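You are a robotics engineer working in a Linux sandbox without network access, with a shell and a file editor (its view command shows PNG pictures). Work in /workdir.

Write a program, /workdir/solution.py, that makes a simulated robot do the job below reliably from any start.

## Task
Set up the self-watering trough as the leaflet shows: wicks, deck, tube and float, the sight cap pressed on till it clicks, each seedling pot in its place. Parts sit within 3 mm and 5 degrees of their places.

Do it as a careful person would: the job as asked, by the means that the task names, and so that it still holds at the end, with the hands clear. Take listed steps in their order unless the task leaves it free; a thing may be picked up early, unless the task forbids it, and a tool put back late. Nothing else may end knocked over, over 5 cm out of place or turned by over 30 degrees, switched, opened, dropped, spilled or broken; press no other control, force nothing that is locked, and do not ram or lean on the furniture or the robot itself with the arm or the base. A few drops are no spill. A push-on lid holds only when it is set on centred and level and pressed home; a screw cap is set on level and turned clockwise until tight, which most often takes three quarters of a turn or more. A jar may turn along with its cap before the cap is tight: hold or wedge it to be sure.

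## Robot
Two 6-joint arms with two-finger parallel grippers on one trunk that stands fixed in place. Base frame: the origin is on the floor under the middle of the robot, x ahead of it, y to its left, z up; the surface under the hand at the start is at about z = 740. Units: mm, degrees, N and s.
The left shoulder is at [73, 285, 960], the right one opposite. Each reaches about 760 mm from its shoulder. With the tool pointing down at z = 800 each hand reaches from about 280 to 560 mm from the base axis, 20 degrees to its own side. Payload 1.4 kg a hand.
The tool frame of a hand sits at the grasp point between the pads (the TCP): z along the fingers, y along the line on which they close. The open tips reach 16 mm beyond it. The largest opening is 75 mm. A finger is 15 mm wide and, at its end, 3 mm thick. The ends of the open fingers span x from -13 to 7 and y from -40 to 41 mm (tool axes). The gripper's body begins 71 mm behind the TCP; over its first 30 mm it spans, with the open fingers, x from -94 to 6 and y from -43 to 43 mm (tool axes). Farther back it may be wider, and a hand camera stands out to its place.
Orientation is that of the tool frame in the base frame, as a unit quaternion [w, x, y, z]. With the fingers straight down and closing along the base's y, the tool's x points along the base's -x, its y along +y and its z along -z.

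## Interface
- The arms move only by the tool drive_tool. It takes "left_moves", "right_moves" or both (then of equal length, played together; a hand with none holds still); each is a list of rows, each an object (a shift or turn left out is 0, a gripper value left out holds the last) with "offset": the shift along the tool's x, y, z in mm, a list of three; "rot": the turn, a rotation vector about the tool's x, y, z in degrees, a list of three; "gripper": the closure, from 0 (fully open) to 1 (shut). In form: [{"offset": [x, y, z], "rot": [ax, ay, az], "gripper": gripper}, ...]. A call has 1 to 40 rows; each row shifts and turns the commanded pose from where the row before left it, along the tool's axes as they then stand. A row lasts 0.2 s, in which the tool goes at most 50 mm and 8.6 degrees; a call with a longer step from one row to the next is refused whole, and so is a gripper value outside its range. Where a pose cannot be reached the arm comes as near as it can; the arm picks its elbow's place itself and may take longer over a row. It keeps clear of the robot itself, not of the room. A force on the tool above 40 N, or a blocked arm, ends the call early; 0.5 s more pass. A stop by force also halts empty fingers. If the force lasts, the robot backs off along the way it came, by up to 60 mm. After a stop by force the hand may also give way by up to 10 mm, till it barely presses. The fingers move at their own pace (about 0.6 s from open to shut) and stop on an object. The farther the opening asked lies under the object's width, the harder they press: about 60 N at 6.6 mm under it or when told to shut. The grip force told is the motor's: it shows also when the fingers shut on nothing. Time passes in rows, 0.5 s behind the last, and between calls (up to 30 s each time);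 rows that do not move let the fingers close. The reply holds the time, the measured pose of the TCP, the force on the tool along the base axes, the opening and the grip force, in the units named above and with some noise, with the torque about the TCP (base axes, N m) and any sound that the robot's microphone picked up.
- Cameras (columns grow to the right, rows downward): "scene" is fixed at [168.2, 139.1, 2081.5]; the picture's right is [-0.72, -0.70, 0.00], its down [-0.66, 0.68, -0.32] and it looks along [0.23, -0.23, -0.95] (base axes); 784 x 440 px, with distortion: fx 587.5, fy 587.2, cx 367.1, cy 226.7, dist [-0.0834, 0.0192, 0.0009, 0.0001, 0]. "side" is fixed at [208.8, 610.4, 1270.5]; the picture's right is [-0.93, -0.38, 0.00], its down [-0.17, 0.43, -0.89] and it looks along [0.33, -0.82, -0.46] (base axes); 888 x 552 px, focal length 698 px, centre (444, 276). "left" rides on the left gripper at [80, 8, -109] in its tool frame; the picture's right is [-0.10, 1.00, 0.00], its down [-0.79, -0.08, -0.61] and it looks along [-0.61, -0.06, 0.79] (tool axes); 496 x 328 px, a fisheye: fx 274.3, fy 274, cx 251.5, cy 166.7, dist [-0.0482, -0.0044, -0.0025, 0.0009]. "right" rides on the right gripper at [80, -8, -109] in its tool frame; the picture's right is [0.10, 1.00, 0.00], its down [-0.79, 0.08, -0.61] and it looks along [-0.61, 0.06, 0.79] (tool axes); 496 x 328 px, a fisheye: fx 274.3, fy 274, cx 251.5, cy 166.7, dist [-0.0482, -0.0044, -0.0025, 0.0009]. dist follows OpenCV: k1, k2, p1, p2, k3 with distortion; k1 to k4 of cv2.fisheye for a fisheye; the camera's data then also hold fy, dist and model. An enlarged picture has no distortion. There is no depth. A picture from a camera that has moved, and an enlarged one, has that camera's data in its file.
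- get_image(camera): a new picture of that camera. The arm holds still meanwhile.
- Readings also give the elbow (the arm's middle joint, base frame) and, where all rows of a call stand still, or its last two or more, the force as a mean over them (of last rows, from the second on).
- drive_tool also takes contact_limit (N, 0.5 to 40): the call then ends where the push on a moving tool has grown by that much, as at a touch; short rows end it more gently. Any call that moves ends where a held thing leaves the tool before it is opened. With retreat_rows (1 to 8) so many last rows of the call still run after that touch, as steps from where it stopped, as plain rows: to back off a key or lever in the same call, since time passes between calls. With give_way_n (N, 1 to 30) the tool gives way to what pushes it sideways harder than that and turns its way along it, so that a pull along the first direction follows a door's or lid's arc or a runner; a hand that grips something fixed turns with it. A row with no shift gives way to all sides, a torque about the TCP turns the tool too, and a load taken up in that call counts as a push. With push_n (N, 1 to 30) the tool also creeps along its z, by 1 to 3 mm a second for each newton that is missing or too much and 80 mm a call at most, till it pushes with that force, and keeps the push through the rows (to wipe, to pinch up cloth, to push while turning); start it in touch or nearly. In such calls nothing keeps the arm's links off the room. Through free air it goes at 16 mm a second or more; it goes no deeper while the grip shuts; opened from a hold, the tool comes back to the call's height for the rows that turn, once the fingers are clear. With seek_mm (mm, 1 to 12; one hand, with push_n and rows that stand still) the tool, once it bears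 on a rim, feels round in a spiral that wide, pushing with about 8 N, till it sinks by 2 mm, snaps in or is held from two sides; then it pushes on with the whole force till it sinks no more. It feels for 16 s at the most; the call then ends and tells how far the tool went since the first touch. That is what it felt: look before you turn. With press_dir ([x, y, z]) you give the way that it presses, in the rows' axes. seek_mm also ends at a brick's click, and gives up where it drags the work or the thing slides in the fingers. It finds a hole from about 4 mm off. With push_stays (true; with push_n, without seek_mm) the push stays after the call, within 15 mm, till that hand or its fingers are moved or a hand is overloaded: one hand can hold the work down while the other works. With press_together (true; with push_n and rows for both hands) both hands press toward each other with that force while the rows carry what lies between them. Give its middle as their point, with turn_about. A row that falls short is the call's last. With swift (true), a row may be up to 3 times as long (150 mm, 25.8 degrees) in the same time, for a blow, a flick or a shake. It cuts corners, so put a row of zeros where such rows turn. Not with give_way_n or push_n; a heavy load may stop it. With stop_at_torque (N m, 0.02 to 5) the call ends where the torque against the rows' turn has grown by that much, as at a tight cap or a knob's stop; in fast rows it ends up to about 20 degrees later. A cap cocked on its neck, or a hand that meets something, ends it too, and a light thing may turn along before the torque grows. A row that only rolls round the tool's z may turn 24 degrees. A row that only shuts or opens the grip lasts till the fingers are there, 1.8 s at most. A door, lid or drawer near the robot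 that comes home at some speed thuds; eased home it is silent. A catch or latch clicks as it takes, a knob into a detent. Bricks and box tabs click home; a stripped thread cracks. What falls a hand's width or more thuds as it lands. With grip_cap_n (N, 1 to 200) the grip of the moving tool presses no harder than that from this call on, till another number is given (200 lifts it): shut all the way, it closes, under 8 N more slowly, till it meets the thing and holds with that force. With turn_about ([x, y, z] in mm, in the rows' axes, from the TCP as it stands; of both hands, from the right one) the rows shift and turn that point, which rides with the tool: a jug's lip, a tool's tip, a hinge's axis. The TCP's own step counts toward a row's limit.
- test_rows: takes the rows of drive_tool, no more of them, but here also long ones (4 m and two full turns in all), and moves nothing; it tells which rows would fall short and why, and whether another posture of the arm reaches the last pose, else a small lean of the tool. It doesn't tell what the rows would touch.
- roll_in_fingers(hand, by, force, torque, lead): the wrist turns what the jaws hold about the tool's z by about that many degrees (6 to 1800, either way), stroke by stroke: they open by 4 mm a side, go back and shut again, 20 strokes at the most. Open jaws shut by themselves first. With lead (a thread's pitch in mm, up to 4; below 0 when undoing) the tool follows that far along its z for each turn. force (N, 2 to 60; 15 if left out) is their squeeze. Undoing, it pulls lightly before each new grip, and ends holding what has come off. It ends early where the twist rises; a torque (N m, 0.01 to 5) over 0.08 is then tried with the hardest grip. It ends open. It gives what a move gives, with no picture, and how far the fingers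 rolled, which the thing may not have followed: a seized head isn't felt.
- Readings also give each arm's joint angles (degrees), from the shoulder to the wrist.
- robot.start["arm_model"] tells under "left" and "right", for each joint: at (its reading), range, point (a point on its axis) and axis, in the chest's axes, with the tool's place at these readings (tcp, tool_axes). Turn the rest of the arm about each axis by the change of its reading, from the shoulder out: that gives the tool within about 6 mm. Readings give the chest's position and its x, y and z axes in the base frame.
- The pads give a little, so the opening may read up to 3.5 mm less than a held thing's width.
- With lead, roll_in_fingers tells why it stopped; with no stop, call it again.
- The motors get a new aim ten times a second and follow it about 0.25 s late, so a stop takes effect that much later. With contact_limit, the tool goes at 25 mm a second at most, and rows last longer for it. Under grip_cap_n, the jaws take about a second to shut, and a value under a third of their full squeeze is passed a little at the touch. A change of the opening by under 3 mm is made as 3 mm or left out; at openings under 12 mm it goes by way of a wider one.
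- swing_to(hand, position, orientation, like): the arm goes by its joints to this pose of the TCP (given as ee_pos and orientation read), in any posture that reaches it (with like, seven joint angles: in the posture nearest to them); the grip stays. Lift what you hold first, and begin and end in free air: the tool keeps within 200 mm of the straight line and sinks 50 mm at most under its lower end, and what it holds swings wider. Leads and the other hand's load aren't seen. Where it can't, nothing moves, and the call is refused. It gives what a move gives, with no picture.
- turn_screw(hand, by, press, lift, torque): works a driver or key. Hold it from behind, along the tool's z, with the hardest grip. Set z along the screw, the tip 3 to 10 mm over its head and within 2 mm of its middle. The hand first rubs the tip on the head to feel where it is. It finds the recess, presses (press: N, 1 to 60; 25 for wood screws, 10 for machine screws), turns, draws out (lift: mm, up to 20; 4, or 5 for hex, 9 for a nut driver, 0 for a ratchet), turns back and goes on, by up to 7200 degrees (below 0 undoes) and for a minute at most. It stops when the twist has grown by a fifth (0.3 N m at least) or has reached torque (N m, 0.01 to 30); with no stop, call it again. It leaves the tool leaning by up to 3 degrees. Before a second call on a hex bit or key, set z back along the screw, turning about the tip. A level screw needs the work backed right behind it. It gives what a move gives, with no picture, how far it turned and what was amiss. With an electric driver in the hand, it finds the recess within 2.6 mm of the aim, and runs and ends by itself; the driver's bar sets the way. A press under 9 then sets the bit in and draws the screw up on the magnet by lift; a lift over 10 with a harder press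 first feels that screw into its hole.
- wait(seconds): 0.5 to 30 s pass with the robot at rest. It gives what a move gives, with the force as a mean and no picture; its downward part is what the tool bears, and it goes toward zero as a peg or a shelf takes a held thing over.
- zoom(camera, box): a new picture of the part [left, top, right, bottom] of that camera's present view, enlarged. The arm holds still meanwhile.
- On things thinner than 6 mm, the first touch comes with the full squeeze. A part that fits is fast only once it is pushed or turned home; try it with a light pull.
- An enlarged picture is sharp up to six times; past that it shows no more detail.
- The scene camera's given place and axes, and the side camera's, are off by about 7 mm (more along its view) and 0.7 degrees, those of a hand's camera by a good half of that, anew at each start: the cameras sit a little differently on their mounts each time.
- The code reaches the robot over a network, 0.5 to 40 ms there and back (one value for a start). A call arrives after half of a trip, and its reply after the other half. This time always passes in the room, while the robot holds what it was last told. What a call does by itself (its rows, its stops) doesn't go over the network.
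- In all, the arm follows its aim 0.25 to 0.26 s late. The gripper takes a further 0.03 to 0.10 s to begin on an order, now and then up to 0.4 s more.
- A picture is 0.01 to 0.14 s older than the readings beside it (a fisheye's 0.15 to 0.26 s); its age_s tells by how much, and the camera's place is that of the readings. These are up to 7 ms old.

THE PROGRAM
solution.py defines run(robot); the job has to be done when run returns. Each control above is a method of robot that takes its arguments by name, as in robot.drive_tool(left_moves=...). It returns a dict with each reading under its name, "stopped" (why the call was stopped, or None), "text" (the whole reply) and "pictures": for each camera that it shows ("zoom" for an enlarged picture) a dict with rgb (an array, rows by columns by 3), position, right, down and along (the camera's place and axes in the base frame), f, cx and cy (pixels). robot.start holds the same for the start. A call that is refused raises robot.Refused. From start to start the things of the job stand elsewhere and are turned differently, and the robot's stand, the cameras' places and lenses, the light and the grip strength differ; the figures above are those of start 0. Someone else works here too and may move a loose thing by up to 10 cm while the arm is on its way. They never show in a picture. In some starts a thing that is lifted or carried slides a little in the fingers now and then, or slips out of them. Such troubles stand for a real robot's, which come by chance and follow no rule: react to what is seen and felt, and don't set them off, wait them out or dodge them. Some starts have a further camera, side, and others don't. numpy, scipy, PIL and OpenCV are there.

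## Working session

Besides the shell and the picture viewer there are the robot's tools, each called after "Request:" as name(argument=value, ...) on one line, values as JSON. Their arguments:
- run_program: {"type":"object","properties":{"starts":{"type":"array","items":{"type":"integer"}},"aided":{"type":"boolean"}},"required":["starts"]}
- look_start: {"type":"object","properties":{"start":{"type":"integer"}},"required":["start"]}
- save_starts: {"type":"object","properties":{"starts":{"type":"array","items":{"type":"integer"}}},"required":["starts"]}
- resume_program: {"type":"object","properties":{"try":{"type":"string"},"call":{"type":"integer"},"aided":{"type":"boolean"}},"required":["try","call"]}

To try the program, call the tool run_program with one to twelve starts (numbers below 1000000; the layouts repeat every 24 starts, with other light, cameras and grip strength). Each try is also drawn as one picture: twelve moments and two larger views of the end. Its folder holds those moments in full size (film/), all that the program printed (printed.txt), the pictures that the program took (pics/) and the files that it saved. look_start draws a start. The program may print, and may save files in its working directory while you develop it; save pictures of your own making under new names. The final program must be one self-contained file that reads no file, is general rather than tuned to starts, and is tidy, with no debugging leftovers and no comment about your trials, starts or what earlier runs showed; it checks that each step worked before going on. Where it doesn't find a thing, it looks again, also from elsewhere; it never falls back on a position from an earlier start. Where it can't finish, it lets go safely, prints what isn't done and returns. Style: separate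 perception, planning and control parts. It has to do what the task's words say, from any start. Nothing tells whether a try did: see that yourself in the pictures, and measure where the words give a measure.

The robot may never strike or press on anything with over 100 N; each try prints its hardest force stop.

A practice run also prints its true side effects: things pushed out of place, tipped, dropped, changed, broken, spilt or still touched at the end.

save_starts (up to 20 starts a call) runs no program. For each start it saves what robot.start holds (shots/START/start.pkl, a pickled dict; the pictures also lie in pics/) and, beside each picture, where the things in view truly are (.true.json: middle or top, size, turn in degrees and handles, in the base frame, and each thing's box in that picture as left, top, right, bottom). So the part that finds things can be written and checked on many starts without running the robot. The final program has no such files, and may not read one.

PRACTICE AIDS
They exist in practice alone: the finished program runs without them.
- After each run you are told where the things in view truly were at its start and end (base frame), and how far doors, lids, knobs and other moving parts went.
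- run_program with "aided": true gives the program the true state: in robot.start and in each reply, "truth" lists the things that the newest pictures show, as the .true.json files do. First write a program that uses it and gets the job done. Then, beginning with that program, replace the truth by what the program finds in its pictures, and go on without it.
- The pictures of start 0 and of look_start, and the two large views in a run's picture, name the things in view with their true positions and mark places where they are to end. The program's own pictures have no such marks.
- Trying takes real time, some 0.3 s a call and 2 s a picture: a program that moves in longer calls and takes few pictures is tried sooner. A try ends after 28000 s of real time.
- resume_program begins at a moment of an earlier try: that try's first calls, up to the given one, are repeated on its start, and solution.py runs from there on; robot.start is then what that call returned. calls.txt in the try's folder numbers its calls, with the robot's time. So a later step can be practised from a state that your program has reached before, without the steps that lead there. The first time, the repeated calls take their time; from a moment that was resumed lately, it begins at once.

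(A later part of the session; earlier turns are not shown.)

Request:
run_program(starts=[394104,83954,249099,180464,587170,740173])

```text
start 394104: the program ran to its end; ended at 400 s after 282 calls; force stops 0; side effects: none; picture: runs/040_start394104/film.png
truly, at the start (base frame, mm): watering trough middle [565.0, -209.0, 771.0], turned 99.0 degrees; clay wick middle [480.0, -399.0, 758.0], turned 22.0 degrees; clay wick middle [291.0, -140.0, 758.0], turned -75.0 degrees; clay wick middle [305.0, -390.0, 758.0], turned 104.0 degrees; pot deck middle [433.0, 70.0, 754.0], turned -140.0 degrees; level tube middle [456.0, -248.0, 775.0], turned -76.0 degrees; level float middle [358.0, -213.0, 789.0], turned -90.0 degrees; pink seedling pot middle [286.0, -218.0, 787.0], turned -53.0 degrees; yellow seedling pot middle [540.0, -454.0, 787.0], turned -31.0 degrees; blue seedling pot middle [455.0, -121.0, 787.0], turned -169.0 degrees; sight cap middle [434.0, -324.0, 755.0], turned -20.0 degrees; parts block middle [358.0, -170.0, 748.0], turned -90.0 degrees; filter screen middle [438.0, -615.0, 757.0], turned -90.0 degrees; valve wheel middle [348.0, -665.0, 753.0], turned -90.0 degrees; address label middle [463.0, 340.0, 815.0], turned -90.0 degrees; filter bowl middle [533.0, -630.0, 767.0], turned -90.0 degrees
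truly, at the end (base frame, mm): watering trough middle [600.0, -162.0, 771.0], turned 107.0 degrees; clay wick middle [628.0, -255.0, 766.0], turned 34.0 degrees; clay wick middle [612.0, -201.0, 766.0], turned -125.0 degrees; clay wick middle [588.0, -123.0, 766.0], turned 164.0 degrees; pot deck middle [600.0, -163.0, 804.0], turned 107.0 degrees; level tube middle [573.0, -68.0, 783.0], turned -58.0 degrees; level float middle [572.0, -68.0, 792.0], turned -90.0 degrees; pink seedling pot middle [628.0, -257.0, 812.0], turned -53.0 degrees; yellow seedling pot middle [612.0, -201.0, 812.0], turned 49.0 degrees; blue seedling pot middle [588.0, -125.0, 812.0], turned -119.0 degrees; sight cap middle [573.0, -68.0, 835.0], turned -131.0 degrees; plant carton back bottom flap middle [332.0, 570.0, 751.0], turned to 0.0 degrees (shut 90.0, open 0.0); plant carton right bottom flap middle [336.0, 535.0, 744.0], turned to -0.0 degrees (shut 90.0, open 0.0); valve wheel middle [348.0, -665.0, 753.0], turned -90.0 degrees; plant carton front bottom flap middle [332.0, 720.0, 742.0], turned to 0.0 degrees (shut 90.0, open 0.0); plant carton left bottom flap middle [336.0, 755.0, 748.0], turned to 0.0 degrees (shut 90.0, open 0.0)
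truly, parts that move: plant carton back bottom flap turns from 90 (shut) to 0 (open) degrees: 0 at the start, 0 to 0 on the way, 0 at the end; plant carton right bottom flap turns from 90 (shut) to 0 (open) degrees: -0 at the start, -0 to -0 on the way, -0 at the end; plant carton front bottom flap turns from 90 (shut) to 0 (open) degrees: 0 at the start, 0 to 0 on the way, 0 at the end; plant carton left bottom flap turns from 90 (shut) to 0 (open) degrees: 0 at the start, 0 to 0 on the way, 0 at the end
The trough is set up.

start 83954: the program ran to its end; ended at 534 s after 359 calls; force stops 0; side effects: none; picture: runs/040_start83954/film.png
truly, at the start (base frame, mm): watering trough middle [622.0, -163.0, 771.0], turned 82.0 degrees; clay wick middle [383.0, -256.0, 758.0], turned -21.0 degrees; clay wick middle [524.0, 191.0, 758.0], turned -82.0 degrees; clay wick middle [465.0, -14.0, 758.0], turned -134.0 degrees; pot deck middle [559.0, 102.0, 754.0], turned -7.0 degrees; level tube middle [454.0, -383.0, 775.0], turned 130.0 degrees; level float middle [363.0, -127.0, 789.0], turned -110.0 degrees; pink seedling pot middle [458.0, -299.0, 787.0], turned 131.0 degrees; yellow seedling pot middle [613.0, -428.0, 787.0], turned 59.0 degrees; blue seedling pot middle [503.0, -97.0, 787.0], turned -47.0 degrees; sight cap middle [509.0, -186.0, 755.0], turned 5.0 degrees; address label middle [513.0, 390.0, 815.0], turned -90.0 degrees; plant carton right bottom flap middle [386.0, 585.0, 744.0], turned to -0.0 degrees (shut 90.0, open 0.0); parts block middle [378.0, -86.0, 748.0], turned -110.0 degrees; plant carton back bottom flap middle [382.0, 620.0, 751.0], turned to 0.0 degrees (shut 90.0, open 0.0); label feeder middle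 [539.0, 390.0, 777.0], turned -90.0 degrees
truly, at the end (base frame, mm): watering trough middle [622.0, -163.0, 771.0], turned 82.0 degrees; clay wick middle [607.0, -260.0, 766.0], turned -31.0 degrees; clay wick middle [627.0, -123.0, 766.0], turned -142.0 degrees; clay wick middle [616.0, -202.0, 766.0], turned -175.0 degrees; pot deck middle [621.0, -164.0, 804.0], turned 82.0 degrees; level tube middle [636.0, -66.0, 783.0], turned 176.0 degrees; level float middle [636.0, -66.0, 792.0], turned -120.0 degrees; pink seedling pot middle [608.0, -261.0, 812.0], turned -179.0 degrees; yellow seedling pot middle [616.0, -203.0, 812.0], turned 119.0 degrees; blue seedling pot middle [626.0, -125.0, 812.0], turned -7.0 degrees; sight cap middle [636.0, -66.0, 835.0], turned -124.0 degrees; valve wheel middle [398.0, -615.0, 753.0], turned -90.0 degrees; plant carton back bottom flap middle [382.0, 620.0, 751.0], turned to 0.0 degrees (shut 90.0, open 0.0); plant carton right bottom flap middle [386.0, 585.0, 744.0], turned to -0.0 degrees (shut 90.0, open 0.0); pressure gauge middle [408.0, -700.0, 755.0], turned -65.0 degrees
truly, parts that move: plant carton right bottom flap turns from 90 (shut) to 0 (open) degrees: -0 at the start, -0 to -0 on the way, -0 at the end; plant carton back bottom flap turns from 90 (shut) to 0 (open) degrees: 0 at the start, 0 to 0 on the way, 0 at the end; plant carton right wall turns from 90 (shut) to 0 (open) degrees: 2 at the start, 2 to 2 on the way, 2 at the end
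The trough is set up.

start 249099: the program ran to its end; ended at 473 s after 318 calls; force stops 0; side effects: none; picture: runs/040_start249099/film.png
truly, at the start (base frame, mm): watering trough middle [536.0, -190.0, 771.0], turned -88.0 degrees; clay wick middle [386.0, -249.0, 758.0], turned -36.0 degrees; clay wick middle [439.0, -251.0, 758.0], turned -81.0 degrees; clay wick middle [422.0, -218.0, 758.0], turned -65.0 degrees; pot deck middle [559.0, 136.0, 754.0], turned 141.0 degrees; level tube middle [266.0, -261.0, 775.0], turned 39.0 degrees; level float middle [334.0, -137.0, 789.0], turned -82.0 degrees; pink seedling pot middle [502.0, -426.0, 787.0], turned -95.0 degrees; yellow seedling pot middle [419.0, -472.0, 787.0], turned 170.0 degrees; blue seedling pot middle [388.0, -312.0, 787.0], turned -120.0 degrees; sight cap middle [419.0, -150.0, 755.0], turned 22.0 degrees; parts block middle [329.0, -94.0, 748.0], turned -82.0 degrees; valve wheel middle [348.0, -615.0, 753.0], turned -90.0 degrees; pressure gauge middle [358.0, -700.0, 755.0], turned -65.0 degrees; filter screen middle [438.0, -565.0, 757.0], turned -90.0 degrees; filter bowl middle [533.0, -580.0, 767.0], turned -90.0 degrees
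truly, at the end (base frame, mm): watering trough middle [536.0, -190.0, 771.0], turned -88.0 degrees; clay wick middle [534.0, -149.0, 766.0], turned -86.0 degrees; clay wick middle [532.0, -91.0, 766.0], turned -81.0 degrees; clay wick middle [537.0, -229.0, 766.0], turned -65.0 degrees; pot deck middle [535.0, -189.0, 804.0], turned -88.0 degrees; level tube middle [539.0, -288.0, 783.0], turned -19.0 degrees; level float middle [539.0, -287.0, 792.0], turned -129.0 degrees; pink seedling pot middle [532.0, -91.0, 812.0], turned -15.0 degrees; yellow seedling pot middle [533.0, -150.0, 812.0], turned -100.0 degrees; blue seedling pot middle [536.0, -229.0, 812.0], turned -50.0 degrees; sight cap middle [539.0, -288.0, 835.0], turned 175.0 degrees; valve wheel middle [348.0, -615.0, 753.0], turned -90.0 degrees; plant carton back bottom flap middle [332.0, 620.0, 751.0], turned to 0.0 degrees (shut 90.0, open 0.0); plant carton right bottom flap middle [336.0, 585.0, 744.0], turned to -0.0 degrees (shut 90.0, open 0.0); pressure gauge middle [358.0, -700.0, 755.0], turned -65.0 degrees; filter screen middle [438.0, -565.0, 757.0], turned -90.0 degrees
truly, parts that move: plant carton back bottom flap turns from 90 (shut) to 0 (open) degrees: 0 at the start, 0 to 0 on the way, 0 at the end; plant carton right bottom flap turns from 90 (shut) to 0 (open) degrees: -0 at the start, -0 to -0 on the way, -0 at the end; plant carton front bottom flap turns from 90 (shut) to 0 (open) degrees: 0 at the start, 0 to 0 on the way, 0 at the end
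The trough is set up.

start 180464: the program ran to its end; ended at 578 s after 387 calls; force stops 0; side effects: none; picture: runs/040_start180464/film.png
truly, at the start (base frame, mm): watering trough middle [655.0, -66.0, 771.0], turned -83.0 degrees; clay wick middle [533.0, -176.0, 758.0], turned 1.0 degrees; clay wick middle [569.0, -94.0, 758.0], turned -131.0 degrees; clay wick middle [539.0, 110.0, 758.0], turned -37.0 degrees; pot deck middle [564.0, 192.0, 754.0], turned -6.0 degrees; level tube middle [570.0, -155.0, 775.0], turned -91.0 degrees; level float middle [451.0, -108.0, 789.0], turned -92.0 degrees; pink seedling pot middle [500.0, -375.0, 787.0], turned -45.0 degrees; yellow seedling pot middle [518.0, -273.0, 787.0], turned 25.0 degrees; blue seedling pot middle [393.0, -332.0, 787.0], turned -22.0 degrees; sight cap middle [432.0, -224.0, 755.0], turned 86.0 degrees; parts block middle [452.0, -65.0, 748.0], turned -92.0 degrees; valve wheel middle [448.0, -565.0, 753.0], turned -90.0 degrees; pressure gauge middle [458.0, -650.0, 755.0], turned -65.0 degrees; filter screen middle [538.0, -515.0, 757.0], turned -90.0 degrees
truly, at the end (base frame, mm): watering trough middle [655.0, -66.0, 771.0], turned -83.0 degrees; clay wick middle [650.0, -26.0, 766.0], turned 19.0 degrees; clay wick middle [642.0, 31.0, 766.0], turned -95.0 degrees; clay wick middle [660.0, -105.0, 766.0], turned -71.0 degrees; pot deck middle [656.0, -65.0, 804.0], turned -83.0 degrees; level tube middle [668.0, -163.0, 783.0], turned -98.0 degrees; level float middle [667.0, -164.0, 792.0], turned -109.0 degrees; pink seedling pot middle [643.0, 33.0, 812.0], turned -15.0 degrees; yellow seedling pot middle [649.0, -24.0, 812.0], turned 14.0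 degrees; blue seedling pot middle [660.0, -105.0, 812.0], turned -3.0 degrees; sight cap middle [668.0, -163.0, 835.0], turned 38.0 degrees; valve wheel middle [448.0, -565.0, 753.0], turned -90.0 degrees; plant carton right bottom flap middle [436.0, 635.0, 744.0], turned to -0.0 degrees (shut 90.0, open 0.0); plant carton back bottom flap middle [432.0, 670.0, 751.0], turned to 0.0 degrees (shut 90.0, open 0.0)
truly, parts that move: plant carton right bottom flap turns from 90 (shut) to 0 (open) degrees: -0 at the start, -0 to -0 on the way, -0 at the end; plant carton back bottom flap turns from 90 (shut) to 0 (open) degrees: 0 at the start, 0 to 0 on the way, 0 at the end
Trouble: the sight cap isn't where it was
The trough is set up.

start 587170: the program ran to its end; ended at 642 s after 413 calls; force stops 0; side effects: none; picture: runs/040_start587170/film.png
truly, at the start (base frame, mm): watering trough middle [622.0, -101.0, 771.0], turned 120.0 degrees; clay wick middle [656.0, 110.0, 758.0], turned -166.0 degrees; clay wick middle [390.0, -123.0, 758.0], turned 3.0 degrees; clay wick middle [369.0, -294.0, 758.0], turned -87.0 degrees; pot deck middle [539.0, 251.0, 754.0], turned -173.0 degrees; level tube middle [498.0, 92.0, 775.0], turned -72.0 degrees; level float middle [467.0, -161.0, 789.0], turned -80.0 degrees; pink seedling pot middle [456.0, -295.0, 787.0], turned -76.0 degrees; yellow seedling pot middle [452.0, -457.0, 787.0], turned -145.0 degrees; blue seedling pot middle [537.0, -339.0, 787.0], turned 37.0 degrees; sight cap middle [712.0, -318.0, 755.0], turned -94.0 degrees; address label middle [563.0, 440.0, 815.0], turned -90.0 degrees; parts block middle [459.0, -118.0, 748.0], turned -80.0 degrees; plant carton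 right bottom flap middle [436.0, 635.0, 744.0], turned to -0.0 degrees (shut 90.0, open 0.0); label feeder middle [589.0, 440.0, 777.0], turned -90.0 degrees; plant carton back bottom flap middle [432.0, 670.0, 751.0], turned to 0.0 degrees (shut 90.0, open 0.0)
truly, at the end (base frame, mm): watering trough middle [622.0, -101.0, 771.0], turned 120.0 degrees; clay wick middle [670.0, -186.0, 766.0], turned 163.0 degrees; clay wick middle [602.0, -66.0, 766.0], turned -6.0 degrees; clay wick middle [641.0, -136.0, 766.0], turned -56.0 degrees; pot deck middle [622.0, -101.0, 804.0], turned 120.0 degrees; level tube middle [574.0, -15.0, 783.0], turned -85.0 degrees; level float middle [573.0, -16.0, 792.0], turned -70.0 degrees; pink seedling pot middle [671.0, -187.0, 812.0], turned -16.0 degrees; yellow seedling pot middle [643.0, -136.0, 812.0], turned -65.0 degrees; blue seedling pot middle [602.0, -66.0, 812.0], turned 76.0 degrees; sight cap middle [574.0, -15.0, 835.0], turned 176.0 degrees; plant carton right bottom flap middle [436.0, 635.0, 744.0], turned to -0.0 degrees (shut 90.0, open 0.0); plant carton back bottom flap middle [432.0, 670.0, 751.0], turned to 0.0 degrees (shut 90.0, open 0.0); valve wheel middle [448.0, -565.0, 753.0], turned -90.0 degrees
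truly, parts that move: plant carton right bottom flap turns from 90 (shut) to 0 (open) degrees: -0 at the start, -0 to -0 on the way, -0 at the end; plant carton back bottom flap turns from 90 (shut) to 0 (open) degrees: 0 at the start, 0 to 0 on the way, 0 at the end; plant carton right wall turns from 90 (shut) to 0 (open) degrees: 2 at the start, 2 to 2 on the way, 2 at the end
Trouble: the deck slipped out of the fingers
The trough is set up.

start 740173: the program ran to its end; ended at 635 s after 431 calls; force stops 0; side effects: none; picture: runs/040_start740173/film.png
truly, at the start (base frame, mm): watering trough middle [559.0, -11.0, 771.0], turned -119.0 degrees; clay wick middle [378.0, -293.0, 758.0], turned 162.0 degrees; clay wick middle [535.0, -247.0, 758.0], turned 92.0 degrees; clay wick middle [375.0, -242.0, 758.0], turned 57.0 degrees; pot deck middle [510.0, 262.0, 754.0], turned -177.0 degrees; level tube middle [377.0, -411.0, 775.0], turned 167.0 degrees; level float middle [396.0, -121.0, 789.0], turned -98.0 degrees; pink seedling pot middle [604.0, -385.0, 787.0], turned -92.0 degrees; yellow seedling pot middle [646.0, -238.0, 787.0], turned -94.0 degrees; blue seedling pot middle [443.0, -290.0, 787.0], turned 160.0 degrees; sight cap middle [407.0, 123.0, 755.0], turned -113.0 degrees; valve wheel middle [398.0, -515.0, 753.0], turned -90.0 degrees; pressure gauge middle [408.0, -600.0, 755.0], turned -65.0 degrees; parts block middle [402.0, -79.0, 748.0], turned -98.0 degrees; filter screen middle [488.0, -465.0, 757.0], turned -90.0 degrees; filter bowl middle [583.0, -480.0, 767.0], turned -90.0 degrees
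truly, at the end (base frame, mm): watering trough middle [559.0, -11.0, 771.0], turned -119.0 degrees; clay wick middle [577.0, 24.0, 766.0], turned -139.0 degrees; clay wick middle [605.0, 74.0, 766.0], turned 142.0 degrees; clay wick middle [539.0, -47.0, 766.0], turned 87.0 degrees; pot deck middle [558.0, -11.0, 804.0], turned -119.0 degrees; level tube middle [513.0, -98.0, 783.0], turned -164.0 degrees; level float middle [512.0, -97.0, 792.0], turned -103.0 degrees; pink seedling pot middle [606.0, 75.0, 812.0], turned -83.0 degrees; yellow seedling pot middle [576.0, 24.0, 812.0], turned -73.0 degrees; blue seedling pot middle [538.0, -46.0, 812.0], turned -160.0 degrees; sight cap middle [513.0, -98.0, 835.0], turned 132.0 degrees; valve wheel middle [398.0, -515.0, 753.0], turned -90.0 degrees; pressure gauge middle [408.0, -600.0, 755.0], turned -65.0 degrees; plant carton right bottom flap middle [386.0, 685.0, 744.0], turned to -0.0 degrees (shut 90.0, open 0.0); plant carton back bottom flap middle [382.0, 720.0, 751.0], turned to 0.0 degrees (shut 90.0, open 0.0)
truly, parts that move: plant carton right bottom flap turns from 90 (shut) to 0 (open) degrees: -0 at the start, -0 to -0 on the way, -0 at the end; plant carton back bottom flap turns from 90 (shut) to 0 (open) degrees: 0 at the start, 0 to 0 on the way, 0 at the end
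Trouble: the tube doesn't sit right
The trough is set up.
```

```bash
cd /workdir; for r in runs/040_*; do echo "== $r"; grep "!!\|STOP\|SHORT\|END" $r/out.txt; done; grep -n "trough" runs/040_start394104/out.txt | head -20; grep -n -B12 -A12 "!! Trouble" runs/040_start740173/out.txt | cut -c1-220
```

```text
== runs/040_start180464
!! Trouble: the sight cap isn't where it was
!! The trough is set up.
END 387 1248 s, cpu 108 MB 469
== runs/040_start249099
!! The trough is set up.
END 318 933 s, cpu 89 MB 488
== runs/040_start394104
!! The trough is set up.
END 282 860 s, cpu 73 MB 491
== runs/040_start587170
   STOP 149 stopped in row 7 (right hand): the held thing left the tool; the commanded pose is now the measured one
!! Trouble: the deck slipped out of the fingers
!! The trough is set up.
END 413 1334 s, cpu 115 MB 494
== runs/040_start740173
!! Trouble: the tube doesn't sit right
!! The trough is set up.
END 431 1451 s, cpu 104 MB 502
== runs/040_start83954
!! The trough is set up.
END 359 1130 s, cpu 92 MB 497
8:sight [c14 121s] trough
11:  m1 c17 trough/loose True n362 found 0.91 score 0.67 sur 2 d [6.17 7.2  0.21] lean 1.2 at [ 566. -209.  740.]
20:  m7 c19 trough/loose True n24 found 0.67 score 0.52 sur 65 d [5.22 2.1  1.08] lean 0.4 at [ 571. -209.  740.]
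33:  m11 c31 trough/loose True n296 found 0.76 score 0.45 sur 100 d [25.66 46.17  2.03] lean 1.8 at [ 591. -162.  740.]
35:  m12 c34 trough/loose True n178 found 0.88 score 0.61 sur 28 d [13.63 -0.1  -1.33] lean 1.2 at [ 601. -164.  740.]
39:  m13 c38 trough/loose True n173 found 0.85 score 0.64 sur 14 d [-4.5   0.05  4.06] lean 1.0 at [ 600. -164.  740.]
43:  m14 c41 trough/loose True n183 found 0.89 score 0.66 sur 1 d [-0.72  0.58  0.32] lean 0.3 at [ 600. -164.  740.]
50:  m15 c47 trough/loose True n150 found 0.73 score 0.53 sur 1 d [-2.35  2.39  0.9 ] lean 0.4 at [ 600. -164.  740.]
70:  m21 c59 trough/loose True n337 found 0.96 score 0.70 sur 2 d [-1.18  3.49  1.11] lean 0.5 at [ 599. -162.  740.]
72:  m22 c63 trough/loose True n269 found 0.92 score 0.67 sur 3 d [-0.24  0.04  2.54] lean 0.1 at [ 599. -162.  740.]
79:  m24 c69 trough/loose True n140 found 0.91 score 0.65 sur 1 d [-0.08  1.73  0.57] lean 0.4 at [ 599. -162.  740.]
101:  m33 c82 trough/loose True n329 found 0.92 score 0.69 sur 1 d [ 0.76 -2.94  0.11] lean 0.1 at [ 600. -164.  740.]
103:  m34 c85 trough/loose True n261 found 0.94 score 0.70 sur 1 d [-0.33 -0.82 -0.16] lean 0.2 at [ 600. -164.  740.]
110:  m35 c91 trough/loose True n120 found 0.85 score 0.64 sur 1 d [-0.27  0.99  0.66] lean 0.1 at [ 600. -164.  740.]
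129:  m41 c103 trough/loose True n137 found 0.82 score 0.58 sur 1 d [ 0.33 -2.29 -0.49] lean 0.2 at [ 600. -164.  740.]
131:  m42 c107 trough/loose True n77 found 0.92 score 0.70 sur 0 d [-0.66 -0.04  0.12] lean 0.1 at [ 600. -165.  740.]
139:  m45 c113 trough/loose True n168 found 0.81 score 0.56 sur 5 d [-1.03 -1.25 -0.49] lean 0.0 at [ 600. -165.  740.]
383:!! The trough is set up.
243-    settle 0 left [-0.2   0.    1.59] 0.5 F [-3.1 -1.4 -0.7]
244-  m83 c192 deck/seated True n127 found 0.99 score 0.74 sur 0 d [-0.42  1.5  -0.41] lean 0.2 at [555. -10. 790.]
245-  m84 c192 tube/seated True n77 found 0.99 score 0.70 sur 51 d [2.57 0.64 3.24] lean 4.5 at [511. -95. 752.]
246-   sits c192 -> False tube rel [2.54 0.82 2.68] off 2.66 lean 4.5
247-    settle 0 left [-0.22 -0.71  1.21] 0.1 F [ 0.4 -0.4  0.2]
248-  m85 c194 deck/seated True n76 found 0.97 score 0.76 sur 3 d [-1.44  3.42  0.03] lean 0.9 at [555. -10. 790.]
249-  m86 c194 tube/seated True n88 found 0.85 score 0.54 sur 25 d [2.59 2.18 2.54] lean 0.9 at [511. -94. 751.]
250-   sits c194 -> False tube rel [2.43 2.13 1.92] off 3.22 lean 1.0
251-    settle 0 left [-0.46 -1.49 -0.88] 0.6 F [2.4 2.1 0.7]
252-  m87 c196 deck/seated True n49 found 0.94 score 0.72 sur 0 d [ 1.48 -0.73  0.6 ] lean 0.3 at [555. -10. 790.]
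253-  m88 c196 tube/seated True n60 found 0.93 score 0.64 sur 46 d [0.45 2.75 2.88] lean 4.3 at [509. -93. 751.]
254-   sits c196 -> False tube rel [0.53 2.8  2.34] off 2.85 lean 4.3
255:!! Trouble: the tube doesn't sit right
256-CHECKPOINT 196 advance
257-survey [c197 639s] 
258-   survey c201 -> None ['tube']
259-    settle 0 left [ 1.05 -0.02  1.96] 0.5 F [-0.3 -0.2 -0.3]
260-  m89 c203 deck/seated True n111 found 0.83 score 0.69 sur 1 d [-0.31  0.67 -0.5 ] lean 0.1 at [555. -10. 790.]
261-  m90 c203 parts block/loose True n73 found 1.00 score 0.58 sur 1 d [ 1.95 -0.18 -0.77] lean 0.2 at [399. -77. 740.]
262-   search c203 -> True tube round [509.09 -96.09 740.  ] at [510.04 -93.47 789.5 ] axis [0.08 0.03 1.  ]
263-approach [c203 669s] tube right az 20 tilt 17 at [509. -94. 822.] -> az 20 tilt 22 at [505. -98. 820.] seat
264-    settle 1 left [ 1.17 -1.01  1.96] 0.4 F [-4.  -0.7 -0.3]
265-  m91 c206 deck/seated True n88 found 0.98 score 0.78 sur 1 d [ 0.09 -0.09  0.15] lean 0.1 at [554. -10. 790.]
266-  m92 c206 tube/loose True n79 found 0.82 score 0.64 sur 1 d [ 1.22 -1.53  0.8 ] lean 0.4 at [508. -96. 756.]
267-  m- c206 parts block/loose None
```

Request:
run_program(starts=[390232,601289,857658,162789,905134,394583])

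```text
start 390232: the program ran to its end; ended at 467 s after 318 calls; force stops 0; side effects: none; picture: runs/041_start390232/film.png
truly, at the start (base frame, mm): watering trough middle [523.0, -150.0, 771.0], turned -87.0 degrees; clay wick middle [231.0, -172.0, 758.0], turned -25.0 degrees; clay wick middle [380.0, -97.0, 758.0], turned 170.0 degrees; clay wick middle [250.0, -220.0, 758.0], turned -100.0 degrees; pot deck middle [405.0, 130.0, 754.0], turned -136.0 degrees; level tube middle [330.0, -303.0, 775.0], turned 180.0 degrees; level float middle [321.0, -168.0, 789.0], turned -92.0 degrees; pink seedling pot middle [416.0, -433.0, 787.0], turned -54.0 degrees; yellow seedling pot middle [544.0, -382.0, 787.0], turned 28.0 degrees; blue seedling pot middle [413.0, -259.0, 787.0], turned 29.0 degrees; sight cap middle [406.0, -181.0, 755.0], turned 123.0 degrees; parts block middle [323.0, -125.0, 748.0], turned -92.0 degrees; filter screen middle [388.0, -565.0, 757.0], turned -90.0 degrees; address label middle [413.0, 390.0, 815.0], turned -90.0 degrees; valve wheel middle [298.0, -615.0, 753.0], turned -90.0 degrees; label feeder middle [439.0, 390.0, 777.0], turned -90.0 degrees
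truly, at the end (base frame, mm): watering trough middle [523.0, -150.0, 771.0], turned -87.0 degrees; clay wick middle [525.0, -190.0, 766.0], turned -106.0 degrees; clay wick middle [517.0, -52.0, 766.0], turned 173.0 degrees; clay wick middle [520.0, -110.0, 766.0], turned -146.0 degrees; pot deck middle [522.0, -149.0, 804.0], turned -87.0 degrees; level tube middle [529.0, -248.0, 783.0], turned -172.0 degrees; level float middle [529.0, -247.0, 792.0], turned -110.0 degrees; pink seedling pot middle [516.0, -50.0, 812.0], turned 46.0 degrees; yellow seedling pot middle [519.0, -109.0, 812.0], turned 98.0 degrees; blue seedling pot middle [525.0, -188.0, 812.0], turned 89.0 degrees; sight cap middle [529.0, -248.0, 835.0], turned -152.0 degrees; plant carton back bottom flap middle [282.0, 620.0, 751.0], turned to 0.0 degrees (shut 90.0, open 0.0); plant carton right bottom flap middle [286.0, 585.0, 744.0], turned to -0.0 degrees (shut 90.0, open 0.0); valve wheel middle [298.0, -615.0, 753.0], turned -90.0 degrees; pressure gauge middle [308.0, -700.0, 755.0], turned -65.0 degrees; plant carton back wall middle [376.0, 620.0, 751.0], turned to 178.0 degrees (shut 90.0, open 0.0)
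truly, parts that move: plant carton back bottom flap turns from 90 (shut) to 0 (open) degrees: 0 at the start, 0 to 0 on the way, 0 at the end; plant carton right bottom flap turns from 90 (shut) to 0 (open) degrees: -0 at the start, -0 to -0 on the way, -0 at the end; plant carton right wall turns from 90 (shut) to 0 (open) degrees: 2 at the start, 2 to 2 on the way, 2 at the end; plant carton back wall turns from 90 (shut) to 0 (open) degrees: 178 at the start, 178 to 178 on the way, 178 at the end
The trough is set up.

start 601289: the program ran to its end; ended at 529 s after 382 calls; force stops 0; side effects: none; picture: runs/041_start601289/film.png
truly, at the start (base frame, mm): watering trough middle [580.0, -103.0, 771.0], turned -95.0 degrees; clay wick middle [480.0, -30.0, 758.0], turned -87.0 degrees; clay wick middle [492.0, -82.0, 758.0], turned 146.0 degrees; clay wick middle [674.0, -178.0, 758.0], turned -100.0 degrees; pot deck middle [509.0, 217.0, 754.0], turned 76.0 degrees; level tube middle [471.0, -155.0, 775.0], turned 101.0 degrees; level float middle [408.0, -113.0, 789.0], turned -90.0 degrees; pink seedling pot middle [582.0, -387.0, 787.0], turned -135.0 degrees; yellow seedling pot middle [485.0, -313.0, 787.0], turned 10.0 degrees; blue seedling pot middle [374.0, -335.0, 787.0], turned 66.0 degrees; sight cap middle [345.0, 35.0, 755.0], turned -56.0 degrees; parts block middle [408.0, -70.0, 748.0], turned -90.0 degrees; filter screen middle [488.0, -515.0, 757.0], turned -90.0 degrees; valve wheel middle [398.0, -565.0, 753.0], turned -90.0 degrees
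truly, at the end (base frame, mm): watering trough middle [580.0, -103.0, 771.0], turned -95.0 degrees; clay wick middle [576.0, -143.0, 766.0], turned -97.0 degrees; clay wick middle [583.0, -63.0, 766.0], turned 126.0 degrees; clay wick middle [589.0, -5.0, 766.0], turned -140.0 degrees; pot deck middle [579.0, -104.0, 804.0], turned -95.0 degrees; level tube middle [571.0, -201.0, 783.0], turned 89.0 degrees; level float middle [571.0, -201.0, 792.0], turned -110.0 degrees; pink seedling pot middle [589.0, -7.0, 812.0], turned -95.0 degrees; yellow seedling pot middle [582.0, -65.0, 812.0], turned 79.0 degrees; blue seedling pot middle [576.0, -145.0, 812.0], turned 146.0 degrees; sight cap middle [571.0, -201.0, 835.0], turned -169.0 degrees; valve wheel middle [398.0, -565.0, 753.0], turned -90.0 degrees; plant carton right bottom flap middle [386.0, 635.0, 744.0], turned to -0.0 degrees (shut 90.0, open 0.0); plant carton back bottom flap middle [382.0, 670.0, 751.0], turned to 0.0 degrees (shut 90.0, open 0.0); pressure gauge middle [408.0, -650.0, 755.0], turned -65.0 degrees
truly, parts that move: plant carton back bottom flap turns from 90 (shut) to 0 (open) degrees: 0 at the start, 0 to 0 on the way, 0 at the end; plant carton right bottom flap turns from 90 (shut) to 0 (open) degrees: -0 at the start, -0 to -0 on the way, -0 at the end
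The trough is set up.

start 857658: the program ran to its end; ended at 506 s after 357 calls; force stops 0; side effects: none; picture: runs/041_start857658/film.png
truly, at the start (base frame, mm): watering trough middle [615.0, -338.0, 771.0], turned -91.0 degrees; clay wick middle [456.0, -266.0, 758.0], turned 141.0 degrees; clay wick middle [621.0, -116.0, 758.0], turned -123.0 degrees; clay wick middle [323.0, -169.0, 758.0], turned -3.0 degrees; pot deck middle [525.0, 66.0, 754.0], turned 43.0 degrees; level tube middle [474.0, -96.0, 775.0], turned -38.0 degrees; level float middle [399.0, -273.0, 789.0], turned -85.0 degrees; pink seedling pot middle [411.0, -439.0, 787.0], turned 30.0 degrees; yellow seedling pot middle [499.0, -508.0, 787.0], turned -170.0 degrees; blue seedling pot middle [581.0, -606.0, 787.0], turned 113.0 degrees; sight cap middle [371.0, -546.0, 755.0], turned -59.0 degrees; address label middle [513.0, 290.0, 815.0], turned -90.0 degrees; plant carton right bottom flap middle [386.0, 485.0, 744.0], turned to -0.0 degrees (shut 90.0, open 0.0); plant carton back bottom flap middle [382.0, 520.0, 751.0], turned to 0.0 degrees (shut 90.0, open 0.0); label feeder middle [539.0, 290.0, 777.0], turned -90.0 degrees; plant carton right wall middle [476.0, 485.0, 744.0], turned to 2.0 degrees (shut 90.0, open 0.0)
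truly, at the end (base frame, mm): watering trough middle [615.0, -338.0, 771.0], turned -91.0 degrees; clay wick middle [615.0, -377.0, 766.0], turned -139.0 degrees; clay wick middle [617.0, -240.0, 766.0], turned -138.0 degrees; clay wick middle [616.0, -298.0, 766.0], turned -34.0 degrees; pot deck middle [616.0, -337.0, 804.0], turned -91.0 degrees; level tube middle [615.0, -435.0, 783.0], turned -82.0 degrees; level float middle [614.0, -435.0, 792.0], turned -100.0 degrees; pink seedling pot middle [617.0, -238.0, 812.0], turned 13.0 degrees; yellow seedling pot middle [617.0, -297.0, 812.0], turned 150.0 degrees; blue seedling pot middle [615.0, -376.0, 812.0], turned 83.0 degrees; sight cap middle [615.0, -435.0, 835.0], turned 156.0 degrees; plant carton back bottom flap middle [382.0, 520.0, 751.0], turned to 0.0 degrees (shut 90.0, open 0.0); plant carton right bottom flap middle [386.0, 485.0, 744.0], turned to -0.0 degrees (shut 90.0, open 0.0); plant carton front bottom flap middle [382.0, 670.0, 742.0], turned to 0.0 degrees (shut 90.0, open 0.0); plant carton left bottom flap middle [386.0, 705.0, 748.0], turned to 0.0 degrees (shut 90.0, open 0.0); valve wheel middle [398.0, -715.0, 753.0], turned -90.0 degrees
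truly, parts that move: plant carton right bottom flap turns from 90 (shut) to 0 (open) degrees: -0 at the start, -0 to -0 on the way, -0 at the end; plant carton back bottom flap turns from 90 (shut) to 0 (open) degrees: 0 at the start, 0 to 0 on the way, 0 at the end; plant carton right wall turns from 90 (shut) to 0 (open) degrees: 2 at the start, 2 to 2 on the way, 2 at the end; plant carton front bottom flap turns from 90 (shut) to 0 (open) degrees: 0 at the start, 0 to 0 on the way, 0 at the end; plant carton left bottom flap turns from 90 (shut) to 0 (open) degrees: 0 at the start, 0 to 0 on the way, 0 at the end; plant carton right top flap turns from 90 (shut) to 0 (open) degrees: -0 at the start, -0 to -0 on the way, -0 at the end
The trough is set up.

start 162789: the program ran to its end; ended at 487 s after 324 calls; force stops 0; side effects: none; picture: runs/041_start162789/film.png
truly, at the start (base frame, mm): watering trough middle [588.0, -140.0, 771.0], turned -90.0 degrees; clay wick middle [478.0, -48.0, 758.0], turned 115.0 degrees; clay wick middle [326.0, -171.0, 758.0], turned -164.0 degrees; clay wick middle [573.0, -304.0, 758.0], turned 23.0 degrees; pot deck middle [499.0, 184.0, 754.0], turned 117.0 degrees; level tube middle [681.0, -329.0, 775.0], turned 58.0 degrees; level float middle [383.0, -123.0, 789.0], turned -98.0 degrees; pink seedling pot middle [491.0, -125.0, 787.0], turned 131.0 degrees; yellow seedling pot middle [411.0, -281.0, 787.0], turned 139.0 degrees; blue seedling pot middle [423.0, -519.0, 787.0], turned -42.0 degrees; sight cap middle [669.0, -257.0, 755.0], turned -118.0 degrees; parts block middle [389.0, -80.0, 748.0], turned -98.0 degrees; filter screen middle [488.0, -565.0, 757.0], turned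 -90.0 degrees
truly, at the end (base frame, mm): watering trough middle [588.0, -140.0, 771.0], turned -90.0 degrees; clay wick middle [587.0, -100.0, 766.0], turned 85.0 degrees; clay wick middle [588.0, -180.0, 766.0], turned 176.0 degrees; clay wick middle [588.0, -42.0, 766.0], turned -46.0 degrees; pot deck middle [587.0, -140.0, 804.0], turned -90.0 degrees; level tube middle [588.0, -238.0, 783.0], turned 59.0 degrees; level float middle [588.0, -238.0, 792.0], turned -120.0 degrees; pink seedling pot middle [588.0, -43.0, 812.0], turned 141.0 degrees; yellow seedling pot middle [587.0, -99.0, 812.0], turned -161.0 degrees; blue seedling pot middle [588.0, -180.0, 812.0], turned 49.0 degrees; sight cap middle [588.0, -238.0, 835.0], turned 130.0 degrees; plant carton back bottom flap middle [382.0, 620.0, 751.0], turned to 0.0 degrees (shut 90.0, open 0.0); plant carton right bottom flap middle [386.0, 585.0, 744.0], turned to -0.0 degrees (shut 90.0, open 0.0); valve wheel middle [398.0, -615.0, 753.0], turned -90.0 degrees; pressure gauge middle [408.0, -700.0, 755.0], turned -65.0 degrees
truly, parts that move: plant carton back bottom flap turns from 90 (shut) to 0 (open) degrees: 0 at the start, 0 to 0 on the way, 0 at the end; plant carton right bottom flap turns from 90 (shut) to 0 (open) degrees: -0 at the start, -0 to -0 on the way, -0 at the end; plant carton right wall turns from 90 (shut) to 0 (open) degrees: 2 at the start, 2 to 2 on the way, 2 at the end; plant carton right top flap turns from 90 (shut) to 0 (open) degrees: -0 at the start, -0 to -0 on the way, -0 at the end
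The trough is set up.

start 905134: the program ran to its end; ended at 567 s after 353 calls; force stops 0; side effects: none; picture: runs/041_start905134/film.png
truly, at the start (base frame, mm): watering trough middle [488.0, -240.0, 771.0], turned -90.0 degrees; clay wick middle [260.0, -388.0, 758.0], turned 62.0 degrees; clay wick middle [420.0, -227.0, 758.0], turned -177.0 degrees; clay wick middle [219.0, -141.0, 758.0], turned -130.0 degrees; pot deck middle [395.0, 2.0, 754.0], turned -170.0 degrees; level tube middle [260.0, -333.0, 775.0], turned -87.0 degrees; level float middle [355.0, -244.0, 789.0], turned -89.0 degrees; pink seedling pot middle [340.0, -387.0, 787.0], turned 2.0 degrees; yellow seedling pot middle [603.0, -571.0, 787.0], turned -146.0 degrees; blue seedling pot middle [307.0, -504.0, 787.0], turned 108.0 degrees; sight cap middle [575.0, -317.0, 755.0], turned 94.0 degrees; parts block middle [354.0, -201.0, 748.0], turned -89.0 degrees; address label middle [413.0, 290.0, 815.0], turned -90.0 degrees; filter screen middle [388.0, -665.0, 757.0], turned -90.0 degrees; label feeder middle [439.0, 290.0, 777.0], turned -90.0 degrees; valve wheel middle [298.0, -715.0, 753.0], turned -90.0 degrees
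truly, at the end (base frame, mm): watering trough middle [488.0, -240.0, 771.0], turned -90.0 degrees; clay wick middle [487.0, -142.0, 766.0], turned 151.0 degrees; clay wick middle [488.0, -281.0, 766.0], turned -167.0 degrees; clay wick middle [487.0, -200.0, 766.0], turned -31.0 degrees; pot deck middle [487.0, -240.0, 804.0], turned -90.0 degrees; level tube middle [488.0, -339.0, 783.0], turned -84.0 degrees; level float middle [488.0, -338.0, 792.0], turned -100.0 degrees; pink seedling pot middle [488.0, -142.0, 812.0], turned 73.0 degrees; yellow seedling pot middle [487.0, -201.0, 812.0], turned -56.0 degrees; blue seedling pot middle [488.0, -280.0, 812.0], turned -152.0 degrees; sight cap middle [488.0, -339.0, 835.0], turned -168.0 degrees; plant carton back bottom flap middle [282.0, 520.0, 751.0], turned to 0.0 degrees (shut 90.0, open 0.0); plant carton right bottom flap middle [286.0, 485.0, 744.0], turned to -0.0 degrees (shut 90.0, open 0.0); plant carton front bottom flap middle [282.0, 670.0, 742.0], turned to 0.0 degrees (shut 90.0, open 0.0); plant carton left bottom flap middle [286.0, 705.0, 748.0], turned to 0.0 degrees (shut 90.0, open 0.0); valve wheel middle [298.0, -715.0, 753.0], turned -90.0 degrees
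truly, parts that move: plant carton back bottom flap turns from 90 (shut) to 0 (open) degrees: 0 at the start, 0 to 0 on the way, 0 at the end; plant carton right bottom flap turns from 90 (shut) to 0 (open) degrees: -0 at the start, -0 to -0 on the way, -0 at the end; plant carton front bottom flap turns from 90 (shut) to 0 (open) degrees: 0 at the start, 0 to 0 on the way, 0 at the end; plant carton left bottom flap turns from 90 (shut) to 0 (open) degrees: 0 at the start, 0 to 0 on the way, 0 at the end
The trough is set up.

start 394583: the program ran to its end; ended at 427 s after 305 calls; force stops 0; side effects: none; picture: runs/041_start394583/film.png
truly, at the start (base frame, mm): watering trough middle [578.0, -163.0, 771.0], turned 94.0 degrees; clay wick middle [652.0, -141.0, 758.0], turned 115.0 degrees; clay wick middle [353.0, -231.0, 758.0], turned 121.0 degrees; clay wick middle [434.0, -379.0, 758.0], turned 127.0 degrees; pot deck middle [537.0, 92.0, 754.0], turned -14.0 degrees; level tube middle [475.0, -65.0, 775.0], turned -91.0 degrees; level float middle [442.0, -272.0, 789.0], turned -83.0 degrees; pink seedling pot middle [647.0, -377.0, 787.0], turned -180.0 degrees; yellow seedling pot middle [508.0, -532.0, 787.0], turned 25.0 degrees; blue seedling pot middle [559.0, -412.0, 787.0], turned -116.0 degrees; sight cap middle [356.0, -139.0, 755.0], turned -34.0 degrees; parts block middle [436.0, -229.0, 748.0], turned -83.0 degrees; address label middle [513.0, 340.0, 815.0], turned -90.0 degrees
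truly, at the end (base frame, mm): watering trough middle [578.0, -163.0, 771.0], turned 94.0 degrees; clay wick middle [584.0, -260.0, 766.0], turned 35.0 degrees; clay wick middle [580.0, -202.0, 766.0], turned 121.0 degrees; clay wick middle [575.0, -123.0, 766.0], turned 157.0 degrees; pot deck middle [577.0, -163.0, 804.0], turned 93.0 degrees; level tube middle [572.0, -64.0, 783.0], turned -103.0 degrees; level float middle [572.0, -65.0, 792.0], turned -60.0 degrees; pink seedling pot middle [583.0, -261.0, 812.0], turned -110.0 degrees; yellow seedling pot middle [581.0, -203.0, 812.0], turned 115.0 degrees; blue seedling pot middle [576.0, -123.0, 812.0], turned -46.0 degrees; sight cap middle [572.0, -64.0, 835.0], turned -151.0 degrees; plant carton back bottom flap middle [382.0, 570.0, 751.0], turned to 0.0 degrees (shut 90.0, open 0.0); plant carton right bottom flap middle [386.0, 535.0, 744.0], turned to -0.0 degrees (shut 90.0, open 0.0); valve wheel middle [398.0, -665.0, 753.0], turned -90.0 degrees; plant carton front bottom flap middle [382.0, 720.0, 742.0], turned to 0.0 degrees (shut 90.0, open 0.0); plant carton left bottom flap middle [386.0, 755.0, 748.0], turned to 0.0 degrees (shut 90.0, open 0.0)
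truly, parts that move: plant carton back bottom flap turns from 90 (shut) to 0 (open) degrees: 0 at the start, 0 to 0 on the way, 0 at the end; plant carton right bottom flap turns from 90 (shut) to 0 (open) degrees: -0 at the start, -0 to -0 on the way, -0 at the end; plant carton front bottom flap turns from 90 (shut) to 0 (open) degrees: 0 at the start, 0 to 0 on the way, 0 at the end; plant carton left bottom flap turns from 90 (shut) to 0 (open) degrees: 0 at the start, 0 to 0 on the way, 0 at the end
The trough is set up.
```

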